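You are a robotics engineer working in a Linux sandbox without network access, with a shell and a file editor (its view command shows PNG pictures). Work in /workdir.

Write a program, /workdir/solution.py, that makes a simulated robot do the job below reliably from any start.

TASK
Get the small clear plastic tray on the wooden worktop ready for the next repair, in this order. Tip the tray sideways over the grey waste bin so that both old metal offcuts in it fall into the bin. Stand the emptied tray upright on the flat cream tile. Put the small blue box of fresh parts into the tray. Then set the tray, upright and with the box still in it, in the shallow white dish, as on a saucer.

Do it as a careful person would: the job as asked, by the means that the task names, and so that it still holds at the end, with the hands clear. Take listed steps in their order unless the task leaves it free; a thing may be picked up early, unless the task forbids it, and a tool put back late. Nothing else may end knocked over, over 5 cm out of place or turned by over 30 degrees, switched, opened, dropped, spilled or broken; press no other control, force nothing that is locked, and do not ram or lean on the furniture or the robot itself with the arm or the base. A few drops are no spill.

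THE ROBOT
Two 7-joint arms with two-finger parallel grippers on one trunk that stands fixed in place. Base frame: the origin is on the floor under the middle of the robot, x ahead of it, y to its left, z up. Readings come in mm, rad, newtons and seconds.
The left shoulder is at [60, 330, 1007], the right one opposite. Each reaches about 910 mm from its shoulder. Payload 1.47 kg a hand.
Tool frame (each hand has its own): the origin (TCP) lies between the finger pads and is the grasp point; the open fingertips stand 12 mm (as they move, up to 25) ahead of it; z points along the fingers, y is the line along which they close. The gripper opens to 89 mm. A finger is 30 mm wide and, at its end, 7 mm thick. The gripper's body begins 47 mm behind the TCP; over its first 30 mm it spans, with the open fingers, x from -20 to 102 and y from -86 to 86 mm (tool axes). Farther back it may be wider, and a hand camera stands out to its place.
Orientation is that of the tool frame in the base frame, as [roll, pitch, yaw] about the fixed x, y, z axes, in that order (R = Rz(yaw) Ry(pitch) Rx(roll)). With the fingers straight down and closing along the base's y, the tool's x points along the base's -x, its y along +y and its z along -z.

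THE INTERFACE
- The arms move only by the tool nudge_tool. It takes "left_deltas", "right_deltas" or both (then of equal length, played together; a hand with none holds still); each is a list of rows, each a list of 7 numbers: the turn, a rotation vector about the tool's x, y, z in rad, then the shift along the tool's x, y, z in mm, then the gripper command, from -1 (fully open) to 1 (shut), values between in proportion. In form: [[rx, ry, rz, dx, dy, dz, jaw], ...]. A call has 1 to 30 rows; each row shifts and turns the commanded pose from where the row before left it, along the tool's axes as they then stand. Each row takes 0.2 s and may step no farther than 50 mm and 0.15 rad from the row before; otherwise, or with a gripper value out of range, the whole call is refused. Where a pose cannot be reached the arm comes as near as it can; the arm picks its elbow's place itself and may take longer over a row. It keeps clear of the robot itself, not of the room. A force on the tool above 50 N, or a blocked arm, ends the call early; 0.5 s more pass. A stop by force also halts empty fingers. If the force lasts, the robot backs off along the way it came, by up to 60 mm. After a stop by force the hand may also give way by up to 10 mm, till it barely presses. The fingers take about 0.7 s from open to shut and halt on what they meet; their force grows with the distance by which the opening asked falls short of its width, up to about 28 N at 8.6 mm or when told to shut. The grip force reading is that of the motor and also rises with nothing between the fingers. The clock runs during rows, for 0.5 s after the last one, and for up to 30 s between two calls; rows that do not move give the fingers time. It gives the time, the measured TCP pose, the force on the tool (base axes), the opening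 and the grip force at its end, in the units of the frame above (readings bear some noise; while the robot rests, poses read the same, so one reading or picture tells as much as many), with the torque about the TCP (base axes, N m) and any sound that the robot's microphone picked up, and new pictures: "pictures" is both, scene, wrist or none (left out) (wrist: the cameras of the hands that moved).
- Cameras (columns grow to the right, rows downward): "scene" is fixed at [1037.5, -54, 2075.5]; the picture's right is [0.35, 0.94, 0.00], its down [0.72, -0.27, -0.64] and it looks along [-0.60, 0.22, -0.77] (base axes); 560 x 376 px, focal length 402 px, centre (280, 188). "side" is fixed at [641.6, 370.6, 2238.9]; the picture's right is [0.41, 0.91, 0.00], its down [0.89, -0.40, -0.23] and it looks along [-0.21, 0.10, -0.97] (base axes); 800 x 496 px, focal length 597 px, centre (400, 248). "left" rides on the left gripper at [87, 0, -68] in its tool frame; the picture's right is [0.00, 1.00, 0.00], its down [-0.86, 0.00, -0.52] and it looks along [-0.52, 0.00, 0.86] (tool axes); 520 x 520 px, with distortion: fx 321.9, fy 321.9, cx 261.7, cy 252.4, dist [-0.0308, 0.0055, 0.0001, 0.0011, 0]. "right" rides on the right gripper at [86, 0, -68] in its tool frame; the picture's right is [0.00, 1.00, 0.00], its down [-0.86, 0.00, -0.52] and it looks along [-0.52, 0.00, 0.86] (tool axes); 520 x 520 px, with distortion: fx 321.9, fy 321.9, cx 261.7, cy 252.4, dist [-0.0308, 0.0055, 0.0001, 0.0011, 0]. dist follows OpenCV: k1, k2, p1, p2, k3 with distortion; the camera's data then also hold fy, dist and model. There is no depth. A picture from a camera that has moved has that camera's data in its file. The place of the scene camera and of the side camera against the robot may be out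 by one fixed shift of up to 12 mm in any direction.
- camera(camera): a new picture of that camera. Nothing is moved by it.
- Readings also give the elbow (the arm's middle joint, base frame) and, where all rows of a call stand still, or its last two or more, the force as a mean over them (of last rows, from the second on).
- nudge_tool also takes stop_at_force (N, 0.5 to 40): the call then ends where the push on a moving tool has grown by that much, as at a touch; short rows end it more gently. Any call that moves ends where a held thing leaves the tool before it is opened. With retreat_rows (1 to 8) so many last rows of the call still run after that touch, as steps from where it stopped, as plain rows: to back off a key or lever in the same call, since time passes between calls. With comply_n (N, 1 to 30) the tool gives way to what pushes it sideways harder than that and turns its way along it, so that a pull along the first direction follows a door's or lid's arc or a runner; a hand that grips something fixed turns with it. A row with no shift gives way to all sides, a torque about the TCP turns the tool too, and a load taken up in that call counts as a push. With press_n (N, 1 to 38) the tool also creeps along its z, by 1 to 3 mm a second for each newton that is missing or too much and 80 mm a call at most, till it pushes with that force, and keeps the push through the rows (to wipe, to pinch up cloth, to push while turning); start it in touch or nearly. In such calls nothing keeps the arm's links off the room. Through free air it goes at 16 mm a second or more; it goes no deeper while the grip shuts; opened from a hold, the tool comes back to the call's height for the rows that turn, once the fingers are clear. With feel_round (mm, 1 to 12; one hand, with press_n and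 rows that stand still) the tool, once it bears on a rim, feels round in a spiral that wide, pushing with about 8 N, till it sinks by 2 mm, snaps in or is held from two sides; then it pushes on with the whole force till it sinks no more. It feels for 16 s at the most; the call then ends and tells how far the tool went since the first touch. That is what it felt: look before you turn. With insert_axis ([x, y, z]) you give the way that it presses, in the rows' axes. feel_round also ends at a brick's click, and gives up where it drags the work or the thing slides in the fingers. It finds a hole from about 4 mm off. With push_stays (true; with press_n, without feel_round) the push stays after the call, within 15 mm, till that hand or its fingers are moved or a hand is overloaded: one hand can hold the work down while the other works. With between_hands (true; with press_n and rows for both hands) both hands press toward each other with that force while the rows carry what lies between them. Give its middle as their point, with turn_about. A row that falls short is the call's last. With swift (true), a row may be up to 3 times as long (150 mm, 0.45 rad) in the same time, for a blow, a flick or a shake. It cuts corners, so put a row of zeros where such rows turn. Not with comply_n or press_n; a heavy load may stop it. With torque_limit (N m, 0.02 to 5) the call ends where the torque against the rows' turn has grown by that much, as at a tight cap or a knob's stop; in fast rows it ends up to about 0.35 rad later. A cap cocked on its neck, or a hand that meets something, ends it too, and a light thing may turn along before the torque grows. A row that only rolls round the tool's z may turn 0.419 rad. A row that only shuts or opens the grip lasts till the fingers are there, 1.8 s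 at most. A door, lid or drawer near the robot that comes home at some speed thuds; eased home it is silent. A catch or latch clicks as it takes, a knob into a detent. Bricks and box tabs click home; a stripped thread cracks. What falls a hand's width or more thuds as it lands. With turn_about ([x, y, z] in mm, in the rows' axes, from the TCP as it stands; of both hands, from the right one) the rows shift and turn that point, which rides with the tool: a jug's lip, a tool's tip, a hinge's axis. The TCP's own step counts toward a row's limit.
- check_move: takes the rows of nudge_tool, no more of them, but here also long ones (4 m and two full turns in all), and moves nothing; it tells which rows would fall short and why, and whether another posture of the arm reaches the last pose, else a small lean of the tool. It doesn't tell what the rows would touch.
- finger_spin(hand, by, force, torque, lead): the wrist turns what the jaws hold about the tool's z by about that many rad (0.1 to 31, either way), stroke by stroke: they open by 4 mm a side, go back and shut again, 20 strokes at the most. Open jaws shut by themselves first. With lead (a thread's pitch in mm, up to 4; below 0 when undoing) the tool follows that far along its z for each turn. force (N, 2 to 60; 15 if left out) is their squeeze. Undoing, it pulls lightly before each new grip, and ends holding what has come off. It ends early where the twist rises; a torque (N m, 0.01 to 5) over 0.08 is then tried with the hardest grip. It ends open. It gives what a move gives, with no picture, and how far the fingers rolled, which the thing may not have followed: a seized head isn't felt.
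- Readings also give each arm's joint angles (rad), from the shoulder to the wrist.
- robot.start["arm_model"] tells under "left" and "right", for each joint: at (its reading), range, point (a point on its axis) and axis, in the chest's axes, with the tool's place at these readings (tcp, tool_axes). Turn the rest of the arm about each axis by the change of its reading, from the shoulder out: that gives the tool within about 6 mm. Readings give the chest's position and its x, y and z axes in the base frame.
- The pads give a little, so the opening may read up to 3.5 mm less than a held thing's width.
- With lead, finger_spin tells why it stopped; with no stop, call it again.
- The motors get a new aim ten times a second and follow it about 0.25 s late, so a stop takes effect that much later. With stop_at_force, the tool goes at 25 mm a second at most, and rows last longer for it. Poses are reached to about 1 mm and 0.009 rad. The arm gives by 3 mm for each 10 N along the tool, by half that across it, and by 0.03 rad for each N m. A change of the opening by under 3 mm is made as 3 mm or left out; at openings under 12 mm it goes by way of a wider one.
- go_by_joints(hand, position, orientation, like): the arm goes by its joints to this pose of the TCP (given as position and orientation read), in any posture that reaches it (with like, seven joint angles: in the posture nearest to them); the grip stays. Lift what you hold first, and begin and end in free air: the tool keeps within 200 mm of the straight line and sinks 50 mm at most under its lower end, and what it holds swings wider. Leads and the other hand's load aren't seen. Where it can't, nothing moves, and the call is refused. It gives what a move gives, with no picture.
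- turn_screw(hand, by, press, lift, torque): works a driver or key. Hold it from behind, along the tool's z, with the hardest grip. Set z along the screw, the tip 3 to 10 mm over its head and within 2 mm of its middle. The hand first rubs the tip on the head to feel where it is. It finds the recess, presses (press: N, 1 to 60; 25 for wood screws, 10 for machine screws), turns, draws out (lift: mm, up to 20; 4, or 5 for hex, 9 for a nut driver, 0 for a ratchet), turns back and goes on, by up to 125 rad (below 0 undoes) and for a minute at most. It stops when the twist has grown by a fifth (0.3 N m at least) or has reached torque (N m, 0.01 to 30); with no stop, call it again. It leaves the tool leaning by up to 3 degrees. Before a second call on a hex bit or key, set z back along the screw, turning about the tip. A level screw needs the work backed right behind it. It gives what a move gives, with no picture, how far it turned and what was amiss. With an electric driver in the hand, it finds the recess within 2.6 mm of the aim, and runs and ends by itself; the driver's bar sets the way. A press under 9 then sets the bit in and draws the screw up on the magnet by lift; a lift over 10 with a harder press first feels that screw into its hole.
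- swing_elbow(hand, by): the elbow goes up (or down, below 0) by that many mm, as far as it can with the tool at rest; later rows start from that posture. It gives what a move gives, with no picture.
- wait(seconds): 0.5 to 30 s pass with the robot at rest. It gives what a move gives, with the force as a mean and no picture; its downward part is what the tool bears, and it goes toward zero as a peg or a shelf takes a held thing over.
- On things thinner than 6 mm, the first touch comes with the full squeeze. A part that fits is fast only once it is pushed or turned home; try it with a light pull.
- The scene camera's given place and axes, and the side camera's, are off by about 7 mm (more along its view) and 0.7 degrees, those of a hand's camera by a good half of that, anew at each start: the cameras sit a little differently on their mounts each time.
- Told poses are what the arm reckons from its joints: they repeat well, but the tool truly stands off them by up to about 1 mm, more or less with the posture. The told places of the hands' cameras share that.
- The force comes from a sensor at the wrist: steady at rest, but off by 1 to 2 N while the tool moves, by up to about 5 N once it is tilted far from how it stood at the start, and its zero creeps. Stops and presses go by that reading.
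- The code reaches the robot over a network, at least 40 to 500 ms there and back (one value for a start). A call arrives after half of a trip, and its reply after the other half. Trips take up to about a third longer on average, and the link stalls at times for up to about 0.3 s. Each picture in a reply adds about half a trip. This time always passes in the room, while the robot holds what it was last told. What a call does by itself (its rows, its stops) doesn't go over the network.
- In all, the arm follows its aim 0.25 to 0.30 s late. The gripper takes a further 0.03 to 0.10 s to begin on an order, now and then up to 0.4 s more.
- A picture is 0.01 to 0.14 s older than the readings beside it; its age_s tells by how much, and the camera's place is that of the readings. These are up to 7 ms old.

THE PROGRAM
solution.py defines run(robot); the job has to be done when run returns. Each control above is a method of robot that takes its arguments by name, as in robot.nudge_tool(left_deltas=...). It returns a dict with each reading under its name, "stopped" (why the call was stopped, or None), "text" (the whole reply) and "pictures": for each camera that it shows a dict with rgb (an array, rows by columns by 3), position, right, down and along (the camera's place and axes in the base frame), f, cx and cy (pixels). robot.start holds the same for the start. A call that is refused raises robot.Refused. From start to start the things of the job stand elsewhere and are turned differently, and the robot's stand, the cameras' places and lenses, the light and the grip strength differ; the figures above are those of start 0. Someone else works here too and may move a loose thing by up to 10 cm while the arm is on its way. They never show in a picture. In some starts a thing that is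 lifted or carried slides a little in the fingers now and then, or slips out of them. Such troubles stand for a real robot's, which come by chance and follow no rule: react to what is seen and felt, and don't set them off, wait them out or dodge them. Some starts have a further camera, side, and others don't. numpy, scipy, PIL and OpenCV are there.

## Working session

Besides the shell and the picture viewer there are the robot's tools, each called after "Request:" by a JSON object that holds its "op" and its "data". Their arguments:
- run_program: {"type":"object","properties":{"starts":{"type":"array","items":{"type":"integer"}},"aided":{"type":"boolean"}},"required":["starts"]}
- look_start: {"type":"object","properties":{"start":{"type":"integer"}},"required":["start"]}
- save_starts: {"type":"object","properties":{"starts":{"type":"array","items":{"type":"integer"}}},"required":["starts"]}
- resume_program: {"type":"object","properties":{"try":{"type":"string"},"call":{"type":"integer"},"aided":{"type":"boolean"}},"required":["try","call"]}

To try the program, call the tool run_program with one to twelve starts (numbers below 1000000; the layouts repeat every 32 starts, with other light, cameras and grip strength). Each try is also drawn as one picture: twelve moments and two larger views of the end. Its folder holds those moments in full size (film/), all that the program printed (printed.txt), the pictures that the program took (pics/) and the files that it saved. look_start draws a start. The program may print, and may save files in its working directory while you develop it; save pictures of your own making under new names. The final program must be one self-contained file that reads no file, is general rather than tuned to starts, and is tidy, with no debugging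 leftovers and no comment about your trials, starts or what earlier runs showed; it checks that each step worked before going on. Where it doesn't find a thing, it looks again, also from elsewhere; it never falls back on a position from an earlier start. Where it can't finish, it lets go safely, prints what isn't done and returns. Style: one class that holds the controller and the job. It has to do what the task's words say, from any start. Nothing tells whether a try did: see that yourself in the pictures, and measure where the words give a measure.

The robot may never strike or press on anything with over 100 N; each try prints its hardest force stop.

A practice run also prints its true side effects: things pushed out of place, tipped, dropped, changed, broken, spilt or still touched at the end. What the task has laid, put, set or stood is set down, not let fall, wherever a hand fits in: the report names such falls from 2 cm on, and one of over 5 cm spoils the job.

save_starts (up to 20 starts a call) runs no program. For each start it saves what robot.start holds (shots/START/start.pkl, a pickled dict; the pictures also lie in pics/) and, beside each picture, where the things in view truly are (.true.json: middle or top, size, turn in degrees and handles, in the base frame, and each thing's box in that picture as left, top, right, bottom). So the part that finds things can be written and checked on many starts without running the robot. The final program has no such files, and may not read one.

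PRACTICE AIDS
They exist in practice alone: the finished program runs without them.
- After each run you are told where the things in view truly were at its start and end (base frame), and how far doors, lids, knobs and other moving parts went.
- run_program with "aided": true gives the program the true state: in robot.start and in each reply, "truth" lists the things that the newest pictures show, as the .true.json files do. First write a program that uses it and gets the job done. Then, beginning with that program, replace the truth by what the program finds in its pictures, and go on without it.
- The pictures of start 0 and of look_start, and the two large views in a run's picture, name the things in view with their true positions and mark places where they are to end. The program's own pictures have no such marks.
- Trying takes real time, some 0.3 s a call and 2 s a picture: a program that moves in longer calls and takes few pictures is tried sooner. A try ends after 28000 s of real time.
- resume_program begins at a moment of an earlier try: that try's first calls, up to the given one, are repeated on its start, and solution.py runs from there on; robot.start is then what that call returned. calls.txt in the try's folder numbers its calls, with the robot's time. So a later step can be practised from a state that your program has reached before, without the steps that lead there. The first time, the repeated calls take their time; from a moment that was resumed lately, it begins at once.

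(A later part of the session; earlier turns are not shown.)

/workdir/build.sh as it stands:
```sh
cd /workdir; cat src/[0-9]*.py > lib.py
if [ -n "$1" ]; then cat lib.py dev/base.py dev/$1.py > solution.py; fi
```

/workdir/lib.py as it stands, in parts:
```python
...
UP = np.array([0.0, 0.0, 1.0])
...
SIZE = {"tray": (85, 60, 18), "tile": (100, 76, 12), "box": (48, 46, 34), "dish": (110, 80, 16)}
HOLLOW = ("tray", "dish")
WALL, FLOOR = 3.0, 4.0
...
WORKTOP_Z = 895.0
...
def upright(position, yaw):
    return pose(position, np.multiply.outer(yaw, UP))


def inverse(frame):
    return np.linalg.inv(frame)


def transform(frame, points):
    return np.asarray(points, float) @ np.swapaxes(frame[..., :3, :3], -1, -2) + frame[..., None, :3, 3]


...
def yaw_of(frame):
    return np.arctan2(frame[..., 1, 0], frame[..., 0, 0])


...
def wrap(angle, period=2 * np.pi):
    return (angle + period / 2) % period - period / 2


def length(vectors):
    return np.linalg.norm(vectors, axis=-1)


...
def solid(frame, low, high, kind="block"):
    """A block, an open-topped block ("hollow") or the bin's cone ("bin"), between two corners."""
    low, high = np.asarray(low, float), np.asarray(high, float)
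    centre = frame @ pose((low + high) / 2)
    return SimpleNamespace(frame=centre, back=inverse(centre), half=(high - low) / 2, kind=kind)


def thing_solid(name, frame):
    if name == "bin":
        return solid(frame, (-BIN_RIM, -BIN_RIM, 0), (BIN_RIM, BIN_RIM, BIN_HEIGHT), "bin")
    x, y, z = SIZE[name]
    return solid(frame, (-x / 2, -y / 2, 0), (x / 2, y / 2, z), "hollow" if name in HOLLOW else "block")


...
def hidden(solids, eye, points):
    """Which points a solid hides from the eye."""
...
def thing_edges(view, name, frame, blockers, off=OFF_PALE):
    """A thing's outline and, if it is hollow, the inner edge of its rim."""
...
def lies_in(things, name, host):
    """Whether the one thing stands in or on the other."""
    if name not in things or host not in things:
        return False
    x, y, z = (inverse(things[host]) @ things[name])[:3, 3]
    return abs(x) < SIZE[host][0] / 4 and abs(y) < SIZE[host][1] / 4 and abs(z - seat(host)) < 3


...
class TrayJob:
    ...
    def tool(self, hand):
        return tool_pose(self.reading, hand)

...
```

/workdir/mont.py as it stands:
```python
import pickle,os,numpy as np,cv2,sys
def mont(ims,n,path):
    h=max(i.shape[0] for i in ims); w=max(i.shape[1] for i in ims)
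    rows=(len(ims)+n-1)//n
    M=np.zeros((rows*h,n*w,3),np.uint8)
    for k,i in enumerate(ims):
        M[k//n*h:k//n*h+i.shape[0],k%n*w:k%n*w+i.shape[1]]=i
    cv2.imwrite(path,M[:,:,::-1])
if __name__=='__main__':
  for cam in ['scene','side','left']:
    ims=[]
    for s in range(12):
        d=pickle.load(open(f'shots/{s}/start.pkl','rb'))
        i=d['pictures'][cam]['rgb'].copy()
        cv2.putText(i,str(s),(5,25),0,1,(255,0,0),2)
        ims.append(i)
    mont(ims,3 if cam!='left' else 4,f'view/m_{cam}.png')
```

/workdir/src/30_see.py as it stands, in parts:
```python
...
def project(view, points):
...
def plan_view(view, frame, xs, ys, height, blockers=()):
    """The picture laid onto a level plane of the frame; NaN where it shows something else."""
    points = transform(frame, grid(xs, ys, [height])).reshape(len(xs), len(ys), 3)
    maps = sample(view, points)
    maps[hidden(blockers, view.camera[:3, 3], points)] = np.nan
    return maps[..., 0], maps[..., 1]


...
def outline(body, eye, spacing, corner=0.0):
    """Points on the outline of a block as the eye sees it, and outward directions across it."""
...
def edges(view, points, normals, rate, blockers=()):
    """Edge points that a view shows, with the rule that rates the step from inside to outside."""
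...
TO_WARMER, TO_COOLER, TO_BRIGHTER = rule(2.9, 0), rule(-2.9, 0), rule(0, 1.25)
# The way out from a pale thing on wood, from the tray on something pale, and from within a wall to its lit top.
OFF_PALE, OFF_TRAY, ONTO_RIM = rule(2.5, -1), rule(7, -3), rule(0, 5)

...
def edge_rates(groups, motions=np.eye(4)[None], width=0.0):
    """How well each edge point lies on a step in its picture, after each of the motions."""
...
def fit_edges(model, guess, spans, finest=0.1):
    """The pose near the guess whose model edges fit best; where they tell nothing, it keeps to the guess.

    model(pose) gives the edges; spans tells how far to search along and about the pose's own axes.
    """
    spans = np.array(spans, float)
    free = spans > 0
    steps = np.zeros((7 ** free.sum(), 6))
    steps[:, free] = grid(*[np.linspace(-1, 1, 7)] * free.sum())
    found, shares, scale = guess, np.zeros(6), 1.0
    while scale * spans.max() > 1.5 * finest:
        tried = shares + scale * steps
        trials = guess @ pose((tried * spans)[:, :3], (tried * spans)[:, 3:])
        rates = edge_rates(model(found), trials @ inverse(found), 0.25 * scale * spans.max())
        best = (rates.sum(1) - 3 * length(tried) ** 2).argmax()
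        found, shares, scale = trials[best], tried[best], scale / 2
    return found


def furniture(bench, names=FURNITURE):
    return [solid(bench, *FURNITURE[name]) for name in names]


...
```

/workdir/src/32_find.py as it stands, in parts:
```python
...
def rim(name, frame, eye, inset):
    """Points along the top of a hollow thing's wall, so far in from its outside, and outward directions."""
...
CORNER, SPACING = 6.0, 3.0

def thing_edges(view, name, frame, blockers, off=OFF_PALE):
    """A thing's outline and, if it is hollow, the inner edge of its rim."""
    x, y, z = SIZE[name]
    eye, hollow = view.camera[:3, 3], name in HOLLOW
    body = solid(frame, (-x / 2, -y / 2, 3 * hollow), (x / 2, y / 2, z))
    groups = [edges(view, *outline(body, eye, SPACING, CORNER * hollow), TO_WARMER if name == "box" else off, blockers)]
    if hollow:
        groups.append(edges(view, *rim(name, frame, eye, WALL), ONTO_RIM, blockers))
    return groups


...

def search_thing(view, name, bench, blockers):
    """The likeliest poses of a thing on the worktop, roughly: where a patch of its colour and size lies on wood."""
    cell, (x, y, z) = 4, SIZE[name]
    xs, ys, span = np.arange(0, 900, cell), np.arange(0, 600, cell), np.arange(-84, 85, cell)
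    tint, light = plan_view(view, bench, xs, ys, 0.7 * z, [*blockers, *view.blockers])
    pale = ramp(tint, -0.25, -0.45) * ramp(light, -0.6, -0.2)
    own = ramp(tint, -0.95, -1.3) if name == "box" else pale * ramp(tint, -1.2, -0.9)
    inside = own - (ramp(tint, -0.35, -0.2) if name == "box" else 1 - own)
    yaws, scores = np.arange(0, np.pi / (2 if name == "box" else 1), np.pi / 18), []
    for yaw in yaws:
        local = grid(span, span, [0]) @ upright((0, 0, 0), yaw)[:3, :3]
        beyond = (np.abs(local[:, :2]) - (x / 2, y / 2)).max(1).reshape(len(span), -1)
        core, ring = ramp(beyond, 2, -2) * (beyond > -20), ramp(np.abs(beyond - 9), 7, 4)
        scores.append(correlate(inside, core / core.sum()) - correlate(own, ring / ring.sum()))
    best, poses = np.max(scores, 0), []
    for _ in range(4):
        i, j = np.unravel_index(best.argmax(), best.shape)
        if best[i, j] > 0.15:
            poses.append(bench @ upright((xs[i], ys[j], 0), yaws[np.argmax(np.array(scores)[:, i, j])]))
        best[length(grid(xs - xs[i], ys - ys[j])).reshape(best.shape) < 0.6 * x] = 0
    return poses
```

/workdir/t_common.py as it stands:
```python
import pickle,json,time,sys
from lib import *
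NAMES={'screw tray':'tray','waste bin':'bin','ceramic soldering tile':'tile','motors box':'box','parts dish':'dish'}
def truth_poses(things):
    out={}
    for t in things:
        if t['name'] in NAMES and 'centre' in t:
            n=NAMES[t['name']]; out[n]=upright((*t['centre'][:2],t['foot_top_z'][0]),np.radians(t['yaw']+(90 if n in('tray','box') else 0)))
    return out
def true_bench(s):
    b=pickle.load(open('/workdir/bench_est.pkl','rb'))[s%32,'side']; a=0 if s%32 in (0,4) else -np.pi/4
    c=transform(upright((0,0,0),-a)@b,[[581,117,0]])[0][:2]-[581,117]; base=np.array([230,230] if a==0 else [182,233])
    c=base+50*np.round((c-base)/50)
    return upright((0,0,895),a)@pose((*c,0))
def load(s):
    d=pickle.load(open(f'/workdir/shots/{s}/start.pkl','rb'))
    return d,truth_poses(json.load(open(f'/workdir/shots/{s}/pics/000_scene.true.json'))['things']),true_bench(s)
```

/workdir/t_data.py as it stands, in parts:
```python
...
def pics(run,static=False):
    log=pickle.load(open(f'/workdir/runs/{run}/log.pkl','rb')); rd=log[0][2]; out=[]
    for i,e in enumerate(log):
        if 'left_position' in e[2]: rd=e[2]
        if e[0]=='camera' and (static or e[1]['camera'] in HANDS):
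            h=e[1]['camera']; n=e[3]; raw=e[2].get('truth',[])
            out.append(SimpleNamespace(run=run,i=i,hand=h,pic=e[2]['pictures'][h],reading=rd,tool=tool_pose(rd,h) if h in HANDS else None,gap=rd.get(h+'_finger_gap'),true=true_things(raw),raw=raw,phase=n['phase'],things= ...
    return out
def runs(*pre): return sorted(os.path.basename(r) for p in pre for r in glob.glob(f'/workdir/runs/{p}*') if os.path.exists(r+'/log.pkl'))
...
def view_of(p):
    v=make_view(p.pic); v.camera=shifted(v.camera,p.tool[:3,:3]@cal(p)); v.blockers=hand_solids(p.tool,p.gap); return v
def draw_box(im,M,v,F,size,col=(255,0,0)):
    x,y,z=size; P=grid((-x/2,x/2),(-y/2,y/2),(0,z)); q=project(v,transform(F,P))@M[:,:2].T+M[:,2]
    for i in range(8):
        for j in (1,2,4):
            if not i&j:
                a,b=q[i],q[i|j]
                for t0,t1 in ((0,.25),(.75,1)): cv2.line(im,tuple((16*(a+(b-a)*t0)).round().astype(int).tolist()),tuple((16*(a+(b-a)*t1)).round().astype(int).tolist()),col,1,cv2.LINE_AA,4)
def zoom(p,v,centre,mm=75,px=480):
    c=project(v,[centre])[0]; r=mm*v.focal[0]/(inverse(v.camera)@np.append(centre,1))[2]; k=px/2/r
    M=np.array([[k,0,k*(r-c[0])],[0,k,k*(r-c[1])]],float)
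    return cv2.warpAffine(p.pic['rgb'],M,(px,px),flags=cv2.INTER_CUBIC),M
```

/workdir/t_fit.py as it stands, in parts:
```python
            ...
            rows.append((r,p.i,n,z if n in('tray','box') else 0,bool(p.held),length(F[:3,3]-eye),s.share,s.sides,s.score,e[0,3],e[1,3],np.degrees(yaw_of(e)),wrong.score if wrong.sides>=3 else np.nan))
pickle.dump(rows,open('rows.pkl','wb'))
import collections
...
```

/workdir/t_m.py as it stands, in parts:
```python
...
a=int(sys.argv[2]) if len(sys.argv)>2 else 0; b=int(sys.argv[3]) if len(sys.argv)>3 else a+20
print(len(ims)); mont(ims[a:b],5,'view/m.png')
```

```bash
cd /workdir && export OMP_NUM_THREADS=1 OPENBLAS_NUM_THREADS=1
cat >> t_data.py <<'E'
def draw_edges(im,M,groups):
    for g in groups:
        if not len(g.points): continue
        q=project(g.view,g.points)@M[:,:2].T+M[:,2]
        for a,r in zip(q,edge_rates([g])[0]): cv2.circle(im,tuple(a.round().astype(int).tolist()),2,(0,255,0) if r>.5 else (255,255,0) if r>.2 else (255,0,0),-1)
def scene_of(p):
    T={n:t.frame for n,t in p.true.items()}; allT={**p.things,**T}
    if p.held:
        allT[p.held.name]=p.tool@inverse(p.held.grip)
        if p.held.load is not None: allT['box']=allT['tray']@p.held.load
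    return T,allT
E
cat > t_dbg.py <<'E'
from t_data import *
from mont import mont
rows=pickle.load(open('rows.pkl','rb'))
sel=sorted([w for w in rows if w[2]=='tray' and w[3]>2],key=lambda w:-np.hypot(w[9],w[10]))[:8]+sorted([w for w in rows if w[2]=='tray' and w[3]>2],key=lambda w:w[8])[:6]+sorted([w for w in rows if w[2]=='tile'],key=lambda w:w[8])[:6]+sorted([w for w in rows if w[2]=='box'],key=lambda w:w[8])[:4]
ims=[]
for w in sel:
    p=[p for p in pics(w[0]) if p.i==w[1]][0]; v=view_of(p); T,allT=scene_of(p); n=w[2]; F=T[n]@upright((w[9],w[10],0),np.radians(w[11]))
    bl=[thing_solid(m,f) for m,f in allT.items() if m!=n]+furniture(p.bench,['cabinet','shelf','handles'])
    im,M=zoom(p,v,F[:3,3]+8*UP,70,340); draw_edges(im,M,thing_edges(v,n,F,bl,OFF_TRAY if n=='tray' and w[3]>2 else OFF_PALE))
    cv2.putText(im,f'{w[0][4:]} {p.i} {n} d{w[5]:.0f} s{w[8]:.2f} e{np.hypot(w[9],w[10]):.1f}',(3,15),0,.5,(255,0,255),1); ims.append(im)
mont(ims,6,'view/m.png')
E
python t_dbg.py
```

```text
(no output)
```

View /workdir/view/m.png

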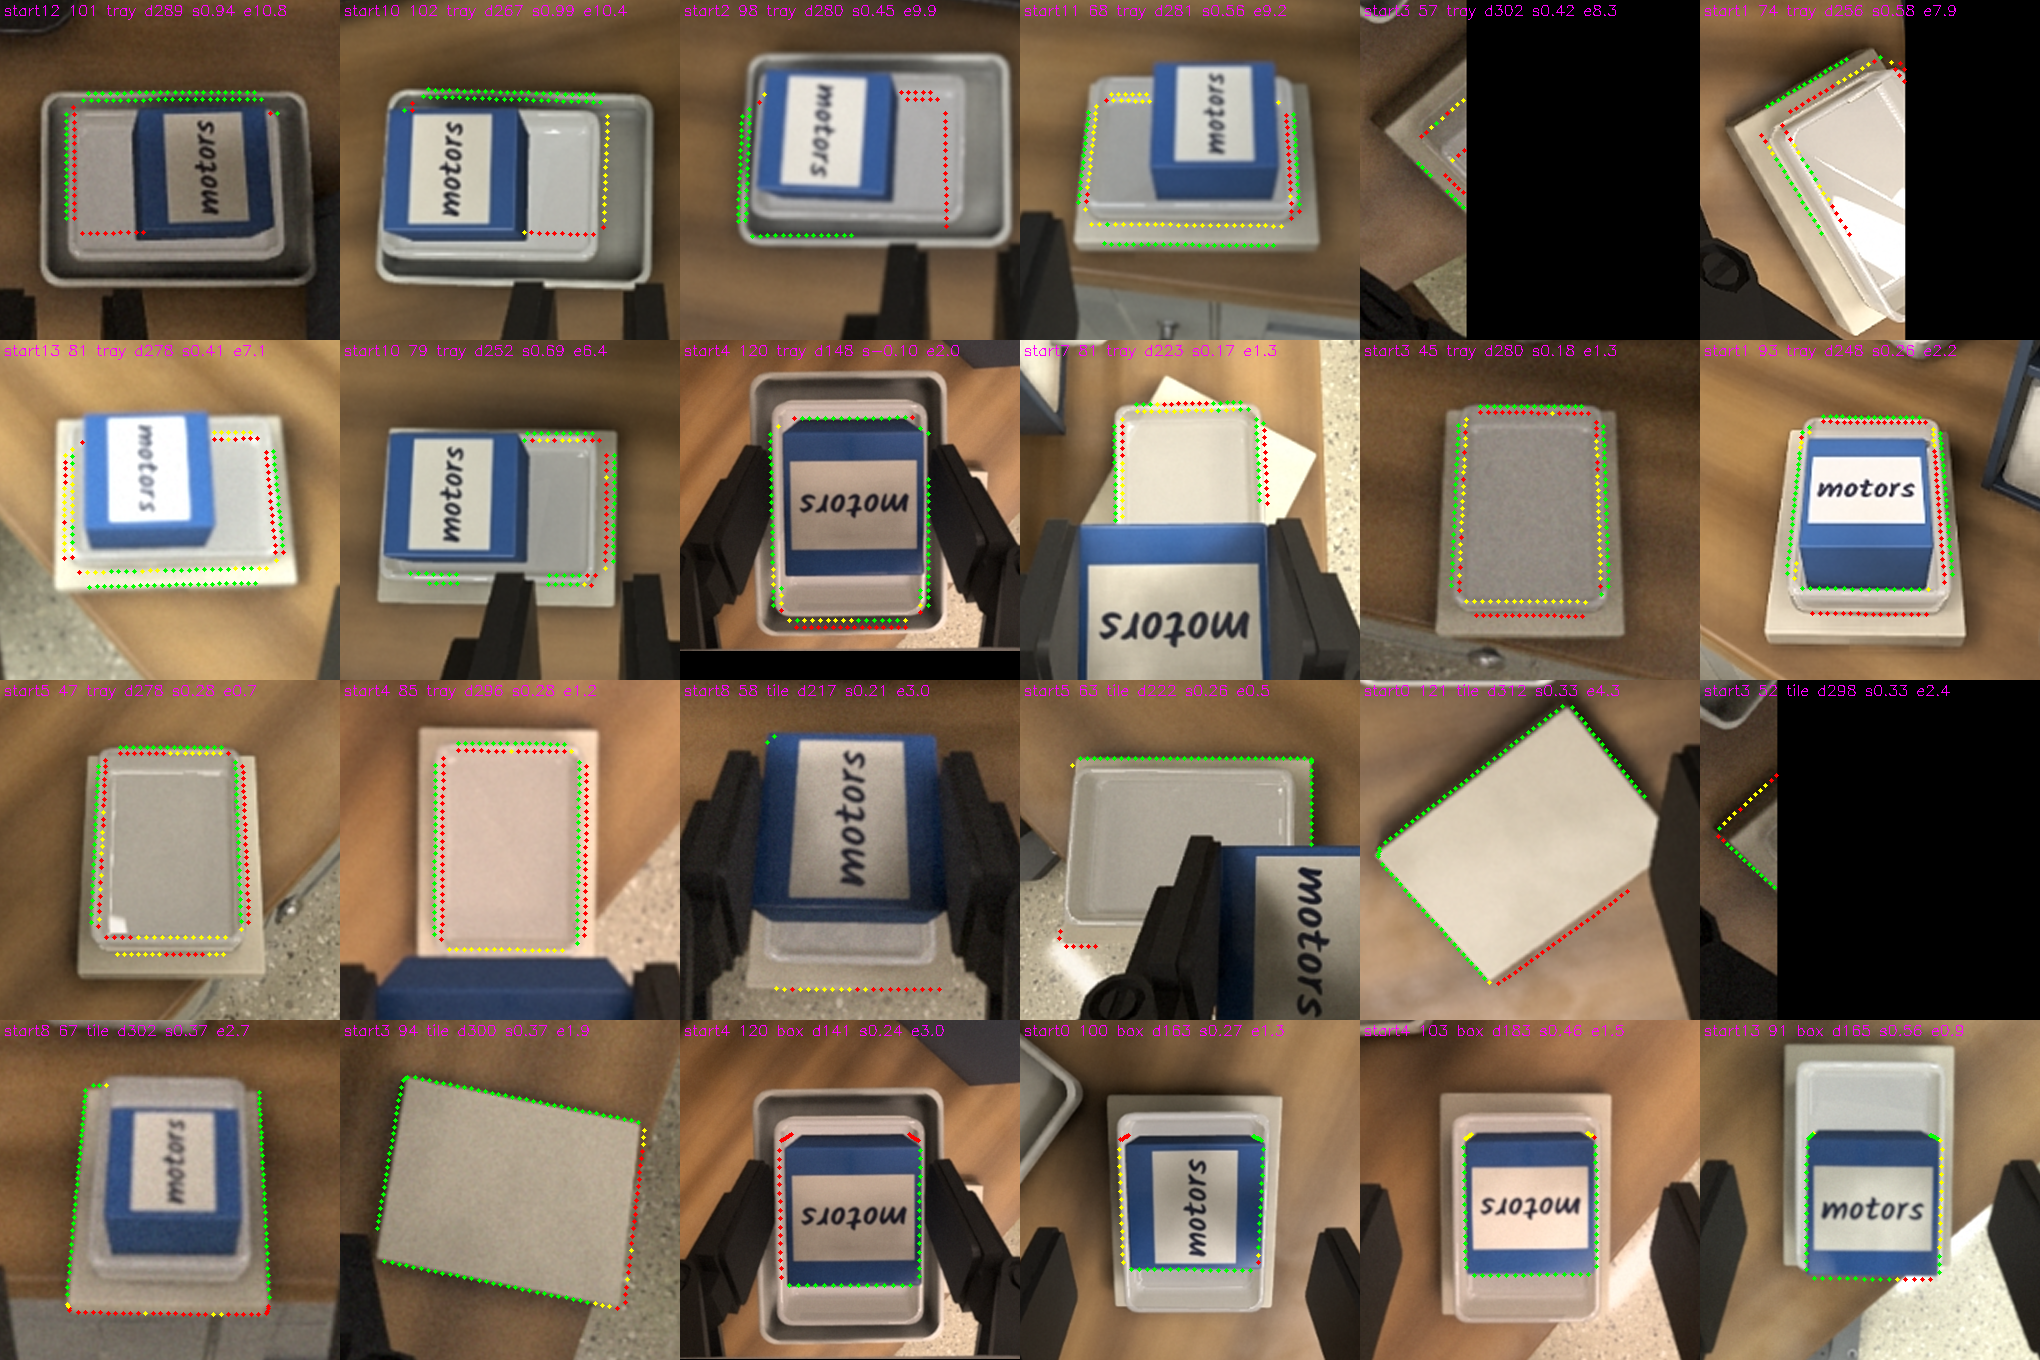

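```bash
cd /workdir && export OMP_NUM_THREADS=1 OPENBLAS_NUM_THREADS=1 && python - <<'E'
s=open('src/32_find.py').read()
old=s[s.index('def thing_edges'):s.index('def search_thing')]
new='''def thing_edges(view, name, frame):
    """The edges of a thing: those that tell whether it is there, and for a hollow one the inside of its rim.

    Pale things show their outline against the worktop's wood, and elsewhere only their lit rims.
    """
    x, y, z = SIZE[name]
    eye, hollow = view.camera[:3, 3], name in HOLLOW
    inner = [edges(view, *rim(name, frame, eye, WALL), ONTO_RIM)] if hollow else []
    if hollow and abs(frame[2, 3] - WORKTOP_Z) > 1:
        return [edges(view, *rim(name, frame, eye, 0), OFF_RIM), *inner]
    points, normals = outline(solid(frame, (-x / 2, -y / 2, 3 * hollow), (x / 2, y / 2, z)), eye, SPACING, CORNER * hollow)
    if name == "box":
        return [edges(view, points, normals, TO_WARMER)]
    rays = points + 3 * normals - eye
    behind = eye + rays * ((WORKTOP_Z - eye[2]) / np.minimum(rays[:, 2:], -1))
    on_wood = (transform(inverse(view.bench), behind)[:, :2].min(1) > 5) & ~hidden(view.blockers, eye, behind)
    return [edges(view, points[on_wood], normals[on_wood], OFF_PALE), *inner]


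def sighting(view, name, frame):
    """How well a thing at this pose suits the picture, on the whole and on its worst side, and how much of it shows."""
    groups, (x, y, _) = thing_edges(view, name, frame), SIZE[name]
    rates = edge_rates(groups[:1], width=1.0)[0]
    local = transform(inverse(frame), groups[0].points)[:, :2] / (x, y)
    sides = np.argmax(np.hstack([local, -local]), 1)
    means = [rates[sides == side].mean() for side in range(4) if (sides == side).sum() >= 5]
    return SimpleNamespace(name=name, frame=frame, sides=len(means), share=len(rates) * SPACING / (2 * (x + y)),
                           mean=rates.mean() if means else 0.0, worst=min(means, default=0.0), rim=edge_rates(groups[1:], width=1.0))


def fit_thing(view, name, guess, reach):
    frame = fit_edges(lambda frame: thing_edges(view, name, frame), guess, (reach, reach, 0, 0, 0, reach / 50))
    return sighting(view, name, frame)


def blocked(view, solids):
    return SimpleNamespace(**{**vars(view), "blockers": view.blockers + solids})


def without_edges(view, name, frame):
    """The view with a thing's edges blanked out, lest they be taken for those of what stands on it."""
    eye, blank = view.camera[:3, 3], np.zeros(view.maps.shape[:2], np.uint8)
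    lines = [outline(thing_solid(name, frame), eye, 1)[0]] + [rim(name, frame, eye, inset)[0] for inset in (0, WALL) if name in HOLLOW]
    radius = int(round(2 * view.focal[0] / length(frame[:3, 3] - eye)))
    for pixel in project(view, np.concatenate(lines)).round().astype(int).tolist():
        cv2.circle(blank, pixel, radius, 1, -1)
    return SimpleNamespace(**{**vars(view), "maps": np.where(blank[..., None], np.nan, view.maps).astype(np.float32)})


'''
s=s.replace(old,new)
s=s.replace('def search_thing(view, name, bench, blockers):','def search_thing(view, name):').replace('plan_view(view, bench, xs, ys, 0.7 * z, [*blockers, *view.blockers])','plan_view(view, view.bench, xs, ys, 0.7 * z, view.blockers)').replace('poses.append(bench @','poses.append(view.bench @')
open('src/32_find.py','w').write(s)
s=open('src/30_see.py').read()
s=s.replace('OFF_PALE, OFF_TRAY,','OFF_PALE, OFF_RIM,').replace('0.25 * scale * spans.max())','max(0.25 * scale * spans.max(), 0.7))')
open('src/30_see.py','w').write(s)
E
sh build.sh; cat >> t_data.py <<'E'
def full_view(p,n,allT):
    v=view_of(p); v.bench=p.bench
    return blocked(v,[thing_solid(m,f) for m,f in allT.items() if m!=n]+furniture(p.bench,['cabinet','shelf','handles']))
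E
cat > t_fit.py <<'E'
from t_data import *
rng=np.random.default_rng(0); rows=[]
for r in runs('013','012_start1','012_start4','012_start8','009_start3'):
    for p in pics(r):
        T,allT=scene_of(p); carried=() if not p.held else (p.held.name,'box') if p.held.load is not None else (p.held.name,)
        fitted=dict(allT); moves={}
        for n in ('tile','dish','tray','box'):
            if n not in T or n in carried or p.true[n].tilt>1: continue
            host=[h for h in SIZE if h!=n and lies_in(allT,n,h)]
            v=full_view(p,n,fitted); eye=v.camera[:3,3]; F=fitted[n]; z=round(F[2,3]-895)
            if n=='tray' and host: v=without_edges(v,host[0],fitted[host[0]])
            g=F@upright((*rng.normal(0,1.5,2),0),rng.normal(0,.02)); s=fit_thing(v,n,g,4 if host else 6)
            if s.sides==0: continue
            e=(inverse(F)@s.frame); wrong=fit_thing(v,n,F@upright((*rng.permutation([rng.choice([-1,1])*rng.uniform(16,40),0]),0),0),6)
            for m in ('tray','box'):
                if m!=n and m not in carried and (lies_in(allT,m,n) or m=='box' and lies_in(allT,m,'tray') and lies_in(allT,'tray',n)): fitted[m]=s.frame@inverse(F)@fitted[m]
            fitted[n]=s.frame
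            rows.append((r,p.i,n,z if n in('tray','box') else 0,s.frame,length(F[:3,3]-eye),s.share,s.sides,s.mean,e[0,3],e[1,3],np.degrees(yaw_of(e)),wrong.worst if wrong.sides>=3 else np.nan,s.worst,dict(fitted)))
pickle.dump(rows,open('rows.pkl','wb'))
import collections
G=collections.defaultdict(list)
for w in rows: G[w[2],min((0,4,8,12,16),key=lambda z:abs(z-w[3])),'<280' if w[5]<280 else 'far',w[7]>=3].append(w[5:14])
for k in sorted(G):
    a=np.array(G[k]); e=np.hypot(a[:,4],a[:,5])
    print(f'{str(k):28s} n{len(a):3d} mean',np.percentile(a[:,3],[0,5,50]),'worst',np.percentile(a[:,8],[0,5,50]),'err',np.percentile(e,[50,90,100]).round(1),'yaw',np.percentile(abs(a[:,6]),[50,100]).round(1),'wrong',np.nanpercentile(a[:,7],[100]) if k[3] and not np.isnan(a[:,7]).all() else '')
E
time python t_fit.py
```

```text
('box', 0, '<280', False)    n  6 mean [0.92 0.92 0.99] worst [0.92 0.94 0.99] err [1.  2.6 3.9] yaw [0.8 2.6] wrong 
('box', 0, '<280', True)     n 61 mean [0.93 0.96 0.98] worst [0.83 0.88 0.97] err [1.9 3.1 5.3] yaw [0.3 1.5] wrong [0.4]
('box', 0, 'far', False)     n 18 mean [0.79 0.83 0.98] worst [0.77 0.9  0.97] err [1.5 3.7 5.4] yaw [1.5 2.3] wrong 
('box', 0, 'far', True)      n 59 mean [0.92 0.95 0.98] worst [0.85 0.9  0.97] err [1.9 3.8 5.7] yaw [0.5 2.8] wrong [0.97]
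('box', 8, '<280', True)     n  7 mean [0.66 0.66 0.71] worst [0.33 0.35 0.61] err [0.6 1.  1.1] yaw [0.2 1.2] wrong [0.13]
('box', 8, 'far', False)     n  1 mean [0.86 0.86 0.86] worst [0.84 0.84 0.84] err [1.3 1.3 1.3] yaw [0.3 0.3] wrong 
('box', 8, 'far', True)      n  2 mean [0.77 0.77 0.78] worst [0.48 0.49 0.59] err [0.4 0.6 0.7] yaw [0.9 1.3] wrong [0.31]
('box', 16, '<280', False)   n  5 mean [0.93 0.94 0.97] worst [0.92 0.92 0.95] err [0.7 0.8 0.8] yaw [0.3 0.5] wrong 
('box', 16, '<280', True)    n 29 mean [0.65 0.7  0.88] worst [0.03 0.38 0.82] err [1.1 2.5 4.9] yaw [0.3 1.2] wrong [0.8]
('box', 16, 'far', True)     n  9 mean [0.69 0.69 0.8 ] worst [0.43 0.46 0.74] err [0.7 1.1 1.1] yaw [0.3 1.2] wrong [0.05]
('dish', 0, '<280', False)   n 32 mean [0.61 0.81 0.92] worst [0.61 0.81 0.91] err [2.2 4.  5. ] yaw [0.2 1.9] wrong 
('dish', 0, '<280', True)    n 85 mean [0.76 0.85 0.92] worst [0.19 0.58 0.86] err [1.9 3.6 4.9] yaw [0.5 1.4] wrong [0.03]
('dish', 0, 'far', False)    n 32 mean [0.69 0.78 0.86] worst [0.66 0.7  0.86] err [2.3 4.1 4.8] yaw [0.7 3.2] wrong 
('dish', 0, 'far', True)     n145 mean [0.76 0.81 0.89] worst [0.34 0.56 0.81] err [2.4 4.8 7.6] yaw [0.4 3. ] wrong [0.13]
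('tile', 0, '<280', False)   n 60 mean [0.6  0.69 0.87] worst [0.53 0.58 0.88] err [2.2 4.1 7.6] yaw [0.4 2.5] wrong 
('tile', 0, '<280', True)    n 46 mean [0.74 0.78 0.84] worst [0.55 0.64 0.79] err [1.6 3.3 4.2] yaw [0.4 1.1] wrong [0.05]
('tile', 0, 'far', False)    n 38 mean [0.62 0.71 0.86] worst [0.44 0.68 0.85] err [2.8 4.9 9.4] yaw [0.5 3.4] wrong 
('tile', 0, 'far', True)     n 61 mean [0.63 0.71 0.85] worst [0.04 0.63 0.79] err [1.9 4.1 6.5] yaw [0.3 1.4] wrong [0.14]
('tray', 0, '<280', False)   n  5 mean [0.72 0.74 0.9 ] worst [0.57 0.63 0.86] err [1.9 2.2 2.3] yaw [0.5 0.6] wrong 
('tray', 0, '<280', True)    n 30 mean [0.79 0.81 0.9 ] worst [0.6  0.64 0.84] err [1.2 2.5 4.2] yaw [0.2 0.7] wrong [0.05]
('tray', 0, 'far', False)    n  1 mean [0.9 0.9 0.9] worst [0.95 0.95 0.95] err [1. 1. 1.] yaw [0.2 0.2] wrong 
('tray', 0, 'far', True)     n 16 mean [0.71 0.75 0.84] worst [0.67 0.68 0.77] err [1.8 4.1 4.6] yaw [0.3 0.8] wrong [0.06]
('tray', 4, '<280', True)    n  5 mean [0.73 0.76 0.96] worst [0.67 0.7  0.91] err [0.4 1.  1.1] yaw [0.1 0.9] wrong [0.18]
('tray', 4, 'far', True)     n  5 mean [0.92 0.92 0.96] worst [0.86 0.87 0.9 ] err [1.1 1.1 1.2] yaw [0.6 0.9] wrong [0.02]
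('tray', 12, '<280', False)  n 29 mean [0.5  0.63 0.82] worst [0.37 0.52 0.8 ] err [1.1 2.9 5. ] yaw [0.4 1.3] wrong 
('tray', 12, '<280', True)   n 37 mean [0.31 0.39 0.6 ] worst [-0.23 -0.02  0.19] err [0.9 1.6 2.1] yaw [0.3 1. ] wrong [0.08]
('tray', 12, 'far', False)   n  6 mean [0.39 0.4  0.73] worst [-0.01  0.02  0.56] err [2.  3.4 3.6] yaw [0.2 1.6] wrong 
('tray', 12, 'far', True)    n 18 mean [0.5  0.51 0.69] worst [0.   0.   0.33] err [0.9 1.5 3.3] yaw [0.2 0.9] wrong [0.04]
('tray', 16, '<280', True)   n  2 mean [0.97 0.97 0.98] worst [0.95 0.95 0.96] err [1.4 1.7 1.8] yaw [0.4 0.8] wrong 
real	1m20.876s
user	1m20.265s
sys	0m0.564s
```

```bash
cd /workdir && export OMP_NUM_THREADS=1 OPENBLAS_NUM_THREADS=1 && cat > t_search.py <<'E'
from t_data import *
from multiprocessing import Pool
def one(r):
    rows=[]
    for k,p in enumerate(pics(r)):
        if not(p.phase in('look_around','after') or k%4==0): continue
        T,allT=scene_of(p); carried=() if not p.held else (p.held.name,'box') if p.held.load is not None else (p.held.name,)
        v=full_view(p,None,{n:f for n,f in allT.items() if n in carried or n=='bin'}); eye=v.camera[:3,3]
        for n in SIZE:
            if n in carried: continue
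            t=time.time(); S=[fit_thing(v,n,g,7) for g in search_thing(v,n)]; t=time.time()-t
            here=n in T and abs(T[n][2,3]-895)<1; hit=False
            for s in S:
                right=here and length(s.frame[:3,3]-T[n][:3,3])<9 and abs(wrap(yaw_of(s.frame)-yaw_of(T[n]),np.pi/(2 if n=='box' else 1)))<.1; hit|=right
                what=min(allT,key=lambda m:length(allT[m][:3,3]-s.frame[:3,3]))
                rows.append(dict(r=r,i=p.i,n=n,kind='right' if right else 'wrong',what=what,sides=s.sides,share=s.share,mean=s.mean,worst=s.worst,rim=s.rim.mean() if s.rim.size else 0,d=length(s.frame[:3,3]-eye),frame=s.frame,t=t))
            if here and not hit:
                s=fit_thing(v,n,T[n],6); rows.append(dict(r=r,i=p.i,n=n,kind='miss',what=n,sides=s.sides,share=s.share,mean=s.mean,worst=s.worst,rim=0,d=length(s.frame[:3,3]-eye),frame=s.frame,t=t))
    return rows
if __name__=='__main__':
    rows=sum(Pool(2).map(one,runs('013','012_start1','012_start4','012_start8','009_start3')),[]); pickle.dump(rows,open('rows3.pkl','wb'))
    print('time',np.mean([w['t'] for w in rows]))
    for n in SIZE:
        for kind in ('right','wrong','miss'):
            for sides in (3,4):
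                a=np.array([(w['mean'],w['worst'],w['rim'],w['share']) for w in rows if w['n']==n and w['kind']==kind and w['sides']==sides])
                q=[0,5,50] if kind=='right' else [50,95,100]
                if len(a): print(n,kind,sides,len(a),*[f'{k} {np.percentile(a[:,i],q)}' for i,k in enumerate(('mean','worst','rim','share'))])
    for w in sorted([w for w in rows if w['kind']=='wrong' and w['sides']>=3],key=lambda w:-w['worst'])[:22]: print({k:round(float(x),2) if isinstance(x,float) or isinstance(x,np.floating) else x for k,x in w.items() if k not in('frame','t','kind')})
E
time python t_search.py
```

```text
time 0.1811271347630192
tray right 3 4 mean [0.79 0.79 0.87] worst [0.63 0.64 0.84] rim [0.38 0.41 0.62] share [0.4  0.43 0.57]
tray right 4 16 mean [0.71 0.76 0.84] worst [0.68 0.68 0.78] rim [-0.23 -0.14  0.18] share [0.74 0.77 0.83]
tray wrong 3 39 mean [0.53 0.72 0.74] worst [0.   0.08 0.52] rim [0.22 0.52 0.73] share [0.51 0.66 0.66]
tray wrong 4 174 mean [0.42 0.54 0.6 ] worst [-0.03  0.02  0.08] rim [0.25 0.53 0.71] share [0.83 0.83 0.83]
tile right 3 26 mean [0.61 0.66 0.85] worst [-0.03  0.54  0.78] rim [0. 0. 0.] share [0.34 0.37 0.59]
tile right 4 39 mean [0.58 0.63 0.8 ] worst [0.03 0.21 0.75] rim [0. 0. 0.] share [0.74 0.79 0.94]
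tile wrong 3 51 mean [0.46 0.77 0.85] worst [0.04 0.51 0.66] rim [0. 0. 0.] share [0.55 0.78 0.82]
tile wrong 4 102 mean [0.53 0.67 0.83] worst [0.06 0.27 0.56] rim [0. 0. 0.] share [1.06 1.06 1.06]
tile miss 3 2 mean [0.37 0.66 0.69] worst [0.24 0.47 0.49] rim [0. 0. 0.] share [0.43 0.53 0.54]
tile miss 4 2 mean [0.65 0.81 0.83] worst [0.24 0.6  0.63] rim [0. 0. 0.] share [0.75 0.93 0.95]
box right 3 5 mean [0.92 0.93 0.95] worst [0.86 0.87 0.94] rim [0. 0. 0.] share [0.65 0.68 0.8 ]
box right 4 32 mean [0.9  0.92 0.97] worst [0.73 0.81 0.94] rim [0. 0. 0.] share [0.85 0.99 1.34]
box wrong 3 22 mean [0.24 0.54 0.9 ] worst [0.02 0.28 0.86] rim [0. 0. 0.] share [0.73 1.03 1.07]
box wrong 4 141 mean [0.28 0.82 0.96] worst [0.04 0.75 0.92] rim [0. 0. 0.] share [1.34 1.34 1.34]
box miss 3 3 mean [0.99 0.99 0.99] worst [0.98 0.98 0.98] rim [0. 0. 0.] share [0.72 0.72 0.72]
box miss 4 13 mean [0.98 0.99 0.99] worst [0.97 0.98 0.98] rim [0. 0. 0.] share [1.34 1.34 1.34]
dish right 3 26 mean [0.76 0.8  0.9 ] worst [0.62 0.66 0.86] rim [0.01 0.05 0.65] share [0.26 0.34 0.54]
dish right 4 73 mean [0.79 0.84 0.9 ] worst [0.45 0.54 0.8 ] rim [-0.29 -0.02  0.56] share [0.64 0.69 0.85]
dish wrong 3 34 mean [0.46 0.71 0.78] worst [-0.02  0.1   0.4 ] rim [0.18 0.56 0.71] share [0.46 0.64 0.65]
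dish wrong 4 43 mean [0.36 0.49 0.68] worst [-0.02  0.02  0.05] rim [0.2  0.36 0.37] share [0.77 0.85 0.85]
{'r': '013_start11', 'i': 41, 'n': 'box', 'what': 'box', 'sides': 4, 'share': 1.34, 'mean': 0.96, 'worst': 0.92, 'rim': 0, 'd': 436.84}
{'r': '012_start8', 'i': 22, 'n': 'box', 'what': 'box', 'sides': 3, 'share': 0.62, 'mean': 0.9, 'worst': 0.86, 'rim': 0, 'd': 572.41}
{'r': '013_start12', 'i': 101, 'n': 'box', 'what': 'dish', 'sides': 4, 'share': 1.34, 'mean': 0.88, 'worst': 0.85, 'rim': 0, 'd': 294.97}
{'r': '013_start10', 'i': 102, 'n': 'box', 'what': 'box', 'sides': 4, 'share': 1.34, 'mean': 0.86, 'worst': 0.82, 'rim': 0, 'd': 275.02}
{'r': '013_start5', 'i': 72, 'n': 'box', 'what': 'tile', 'sides': 4, 'share': 1.34, 'mean': 0.87, 'worst': 0.81, 'rim': 0, 'd': 305.61}
{'r': '013_start2', 'i': 98, 'n': 'box', 'what': 'box', 'sides': 4, 'share': 1.34, 'mean': 0.85, 'worst': 0.8, 'rim': 0, 'd': 286.49}
{'r': '013_start5', 'i': 100, 'n': 'box', 'what': 'dish', 'sides': 4, 'share': 1.34, 'mean': 0.84, 'worst': 0.78, 'rim': 0, 'd': 289.81}
{'r': '013_start7', 'i': 117, 'n': 'box', 'what': 'dish', 'sides': 4, 'share': 1.34, 'mean': 0.82, 'worst': 0.75, 'rim': 0, 'd': 286.35}
{'r': '013_start9', 'i': 75, 'n': 'box', 'what': 'tile', 'sides': 4, 'share': 1.34, 'mean': 0.81, 'worst': 0.75, 'rim': 0, 'd': 295.46}
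{'r': '013_start6', 'i': 130, 'n': 'box', 'what': 'dish', 'sides': 4, 'share': 1.34, 'mean': 0.8, 'worst': 0.74, 'rim': 0, 'd': 281.69}
{'r': '013_start13', 'i': 81, 'n': 'box', 'what': 'tile', 'sides': 4, 'share': 1.34, 'mean': 0.81, 'worst': 0.71, 'rim': 0, 'd': 291.24}
{'r': '013_start0', 'i': 121, 'n': 'box', 'what': 'box', 'sides': 4, 'share': 0.99, 'mean': 0.8, 'worst': 0.69, 'rim': 0, 'd': 281.03}
{'r': '013_start5', 'i': 72, 'n': 'tile', 'what': 'dish', 'sides': 3, 'share': 0.69, 'mean': 0.77, 'worst': 0.66, 'rim': 0, 'd': 374.24}
{'r': '013_start11', 'i': 100, 'n': 'box', 'what': 'box', 'sides': 4, 'share': 1.34, 'mean': 0.78, 'worst': 0.66, 'rim': 0, 'd': 287.94}
{'r': '013_start2', 'i': 69, 'n': 'box', 'what': 'tile', 'sides': 4, 'share': 1.34, 'mean': 0.75, 'worst': 0.66, 'rim': 0, 'd': 294.79}
{'r': '009_start3', 'i': 75, 'n': 'box', 'what': 'tile', 'sides': 4, 'share': 1.34, 'mean': 0.76, 'worst': 0.65, 'rim': 0, 'd': 282.76}
{'r': '009_start3', 'i': 94, 'n': 'box', 'what': 'box', 'sides': 4, 'share': 1.34, 'mean': 0.8, 'worst': 0.65, 'rim': 0, 'd': 291.05}
{'r': '013_start11', 'i': 68, 'n': 'box', 'what': 'tile', 'sides': 4, 'share': 1.34, 'mean': 0.79, 'worst': 0.64, 'rim': 0, 'd': 296.13}
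{'r': '013_start13', 'i': 24, 'n': 'tile', 'what': 'dish', 'sides': 3, 'share': 0.57, 'mean': 0.76, 'worst': 0.62, 'rim': 0, 'd': 498.75}
{'r': '013_start13', 'i': 110, 'n': 'box', 'what': 'box', 'sides': 4, 'share': 0.99, 'mean': 0.76, 'worst': 0.61, 'rim': 0, 'd': 274.42}
{'r': '013_start10', 'i': 6, 'n': 'box', 'what': 'box', 'sides': 4, 'share': 1.34, 'mean': 0.85, 'worst': 0.61, 'rim': 0, 'd': 496.18}
{'r': '013_start5', 'i': 24, 'n': 'tile', 'what': 'dish', 'sides': 3, 'share': 0.42, 'mean': 0.82, 'worst': 0.58, 'rim': 0, 'd': 416.9}
real	0m49.117s
user	1m25.985s
sys	0m0.217s
```

```bash
cd /workdir && export OMP_NUM_THREADS=1 OPENBLAS_NUM_THREADS=1 && cat > t_dbg.py <<'E'
from t_data import *
from mont import mont
rows=pickle.load(open('rows3.pkl','rb'))
sel=[w for w in rows if w['kind']=='miss' and w['sides']>=3][:20]+[w for w in rows if w['kind']=='wrong' and w['sides']==4 and w['n']=='tile' and w['worst']>.3][:4]
ims=[]
for w in sel:
    p=[p for p in pics(w['r']) if p.i==w['i']][0]; T,allT=scene_of(p); n=w['n']; F=w['frame']
    v=full_view(p,None,{'bin':allT['bin']})
    im,M=zoom(p,v,F[:3,3]+8*UP,70,340); draw_edges(im,M,thing_edges(v,n,F))
    o=[x for x in rows if (x['r'],x['i'],x['n'])==(w['r'],w['i'],n) and x['kind']=='wrong']
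    for x in o: draw_box(im,M,v,x['frame'],SIZE[n],(255,0,255))
    cv2.putText(im,f"{w['r'][4:]} {p.i} {n} d{w['d']:.0f} {len(o)}",(3,15),0,.5,(255,0,255),1); ims.append(im)
mont(ims,6,'view/m.png')
E
python t_dbg.py
```

```text
(no output)
```

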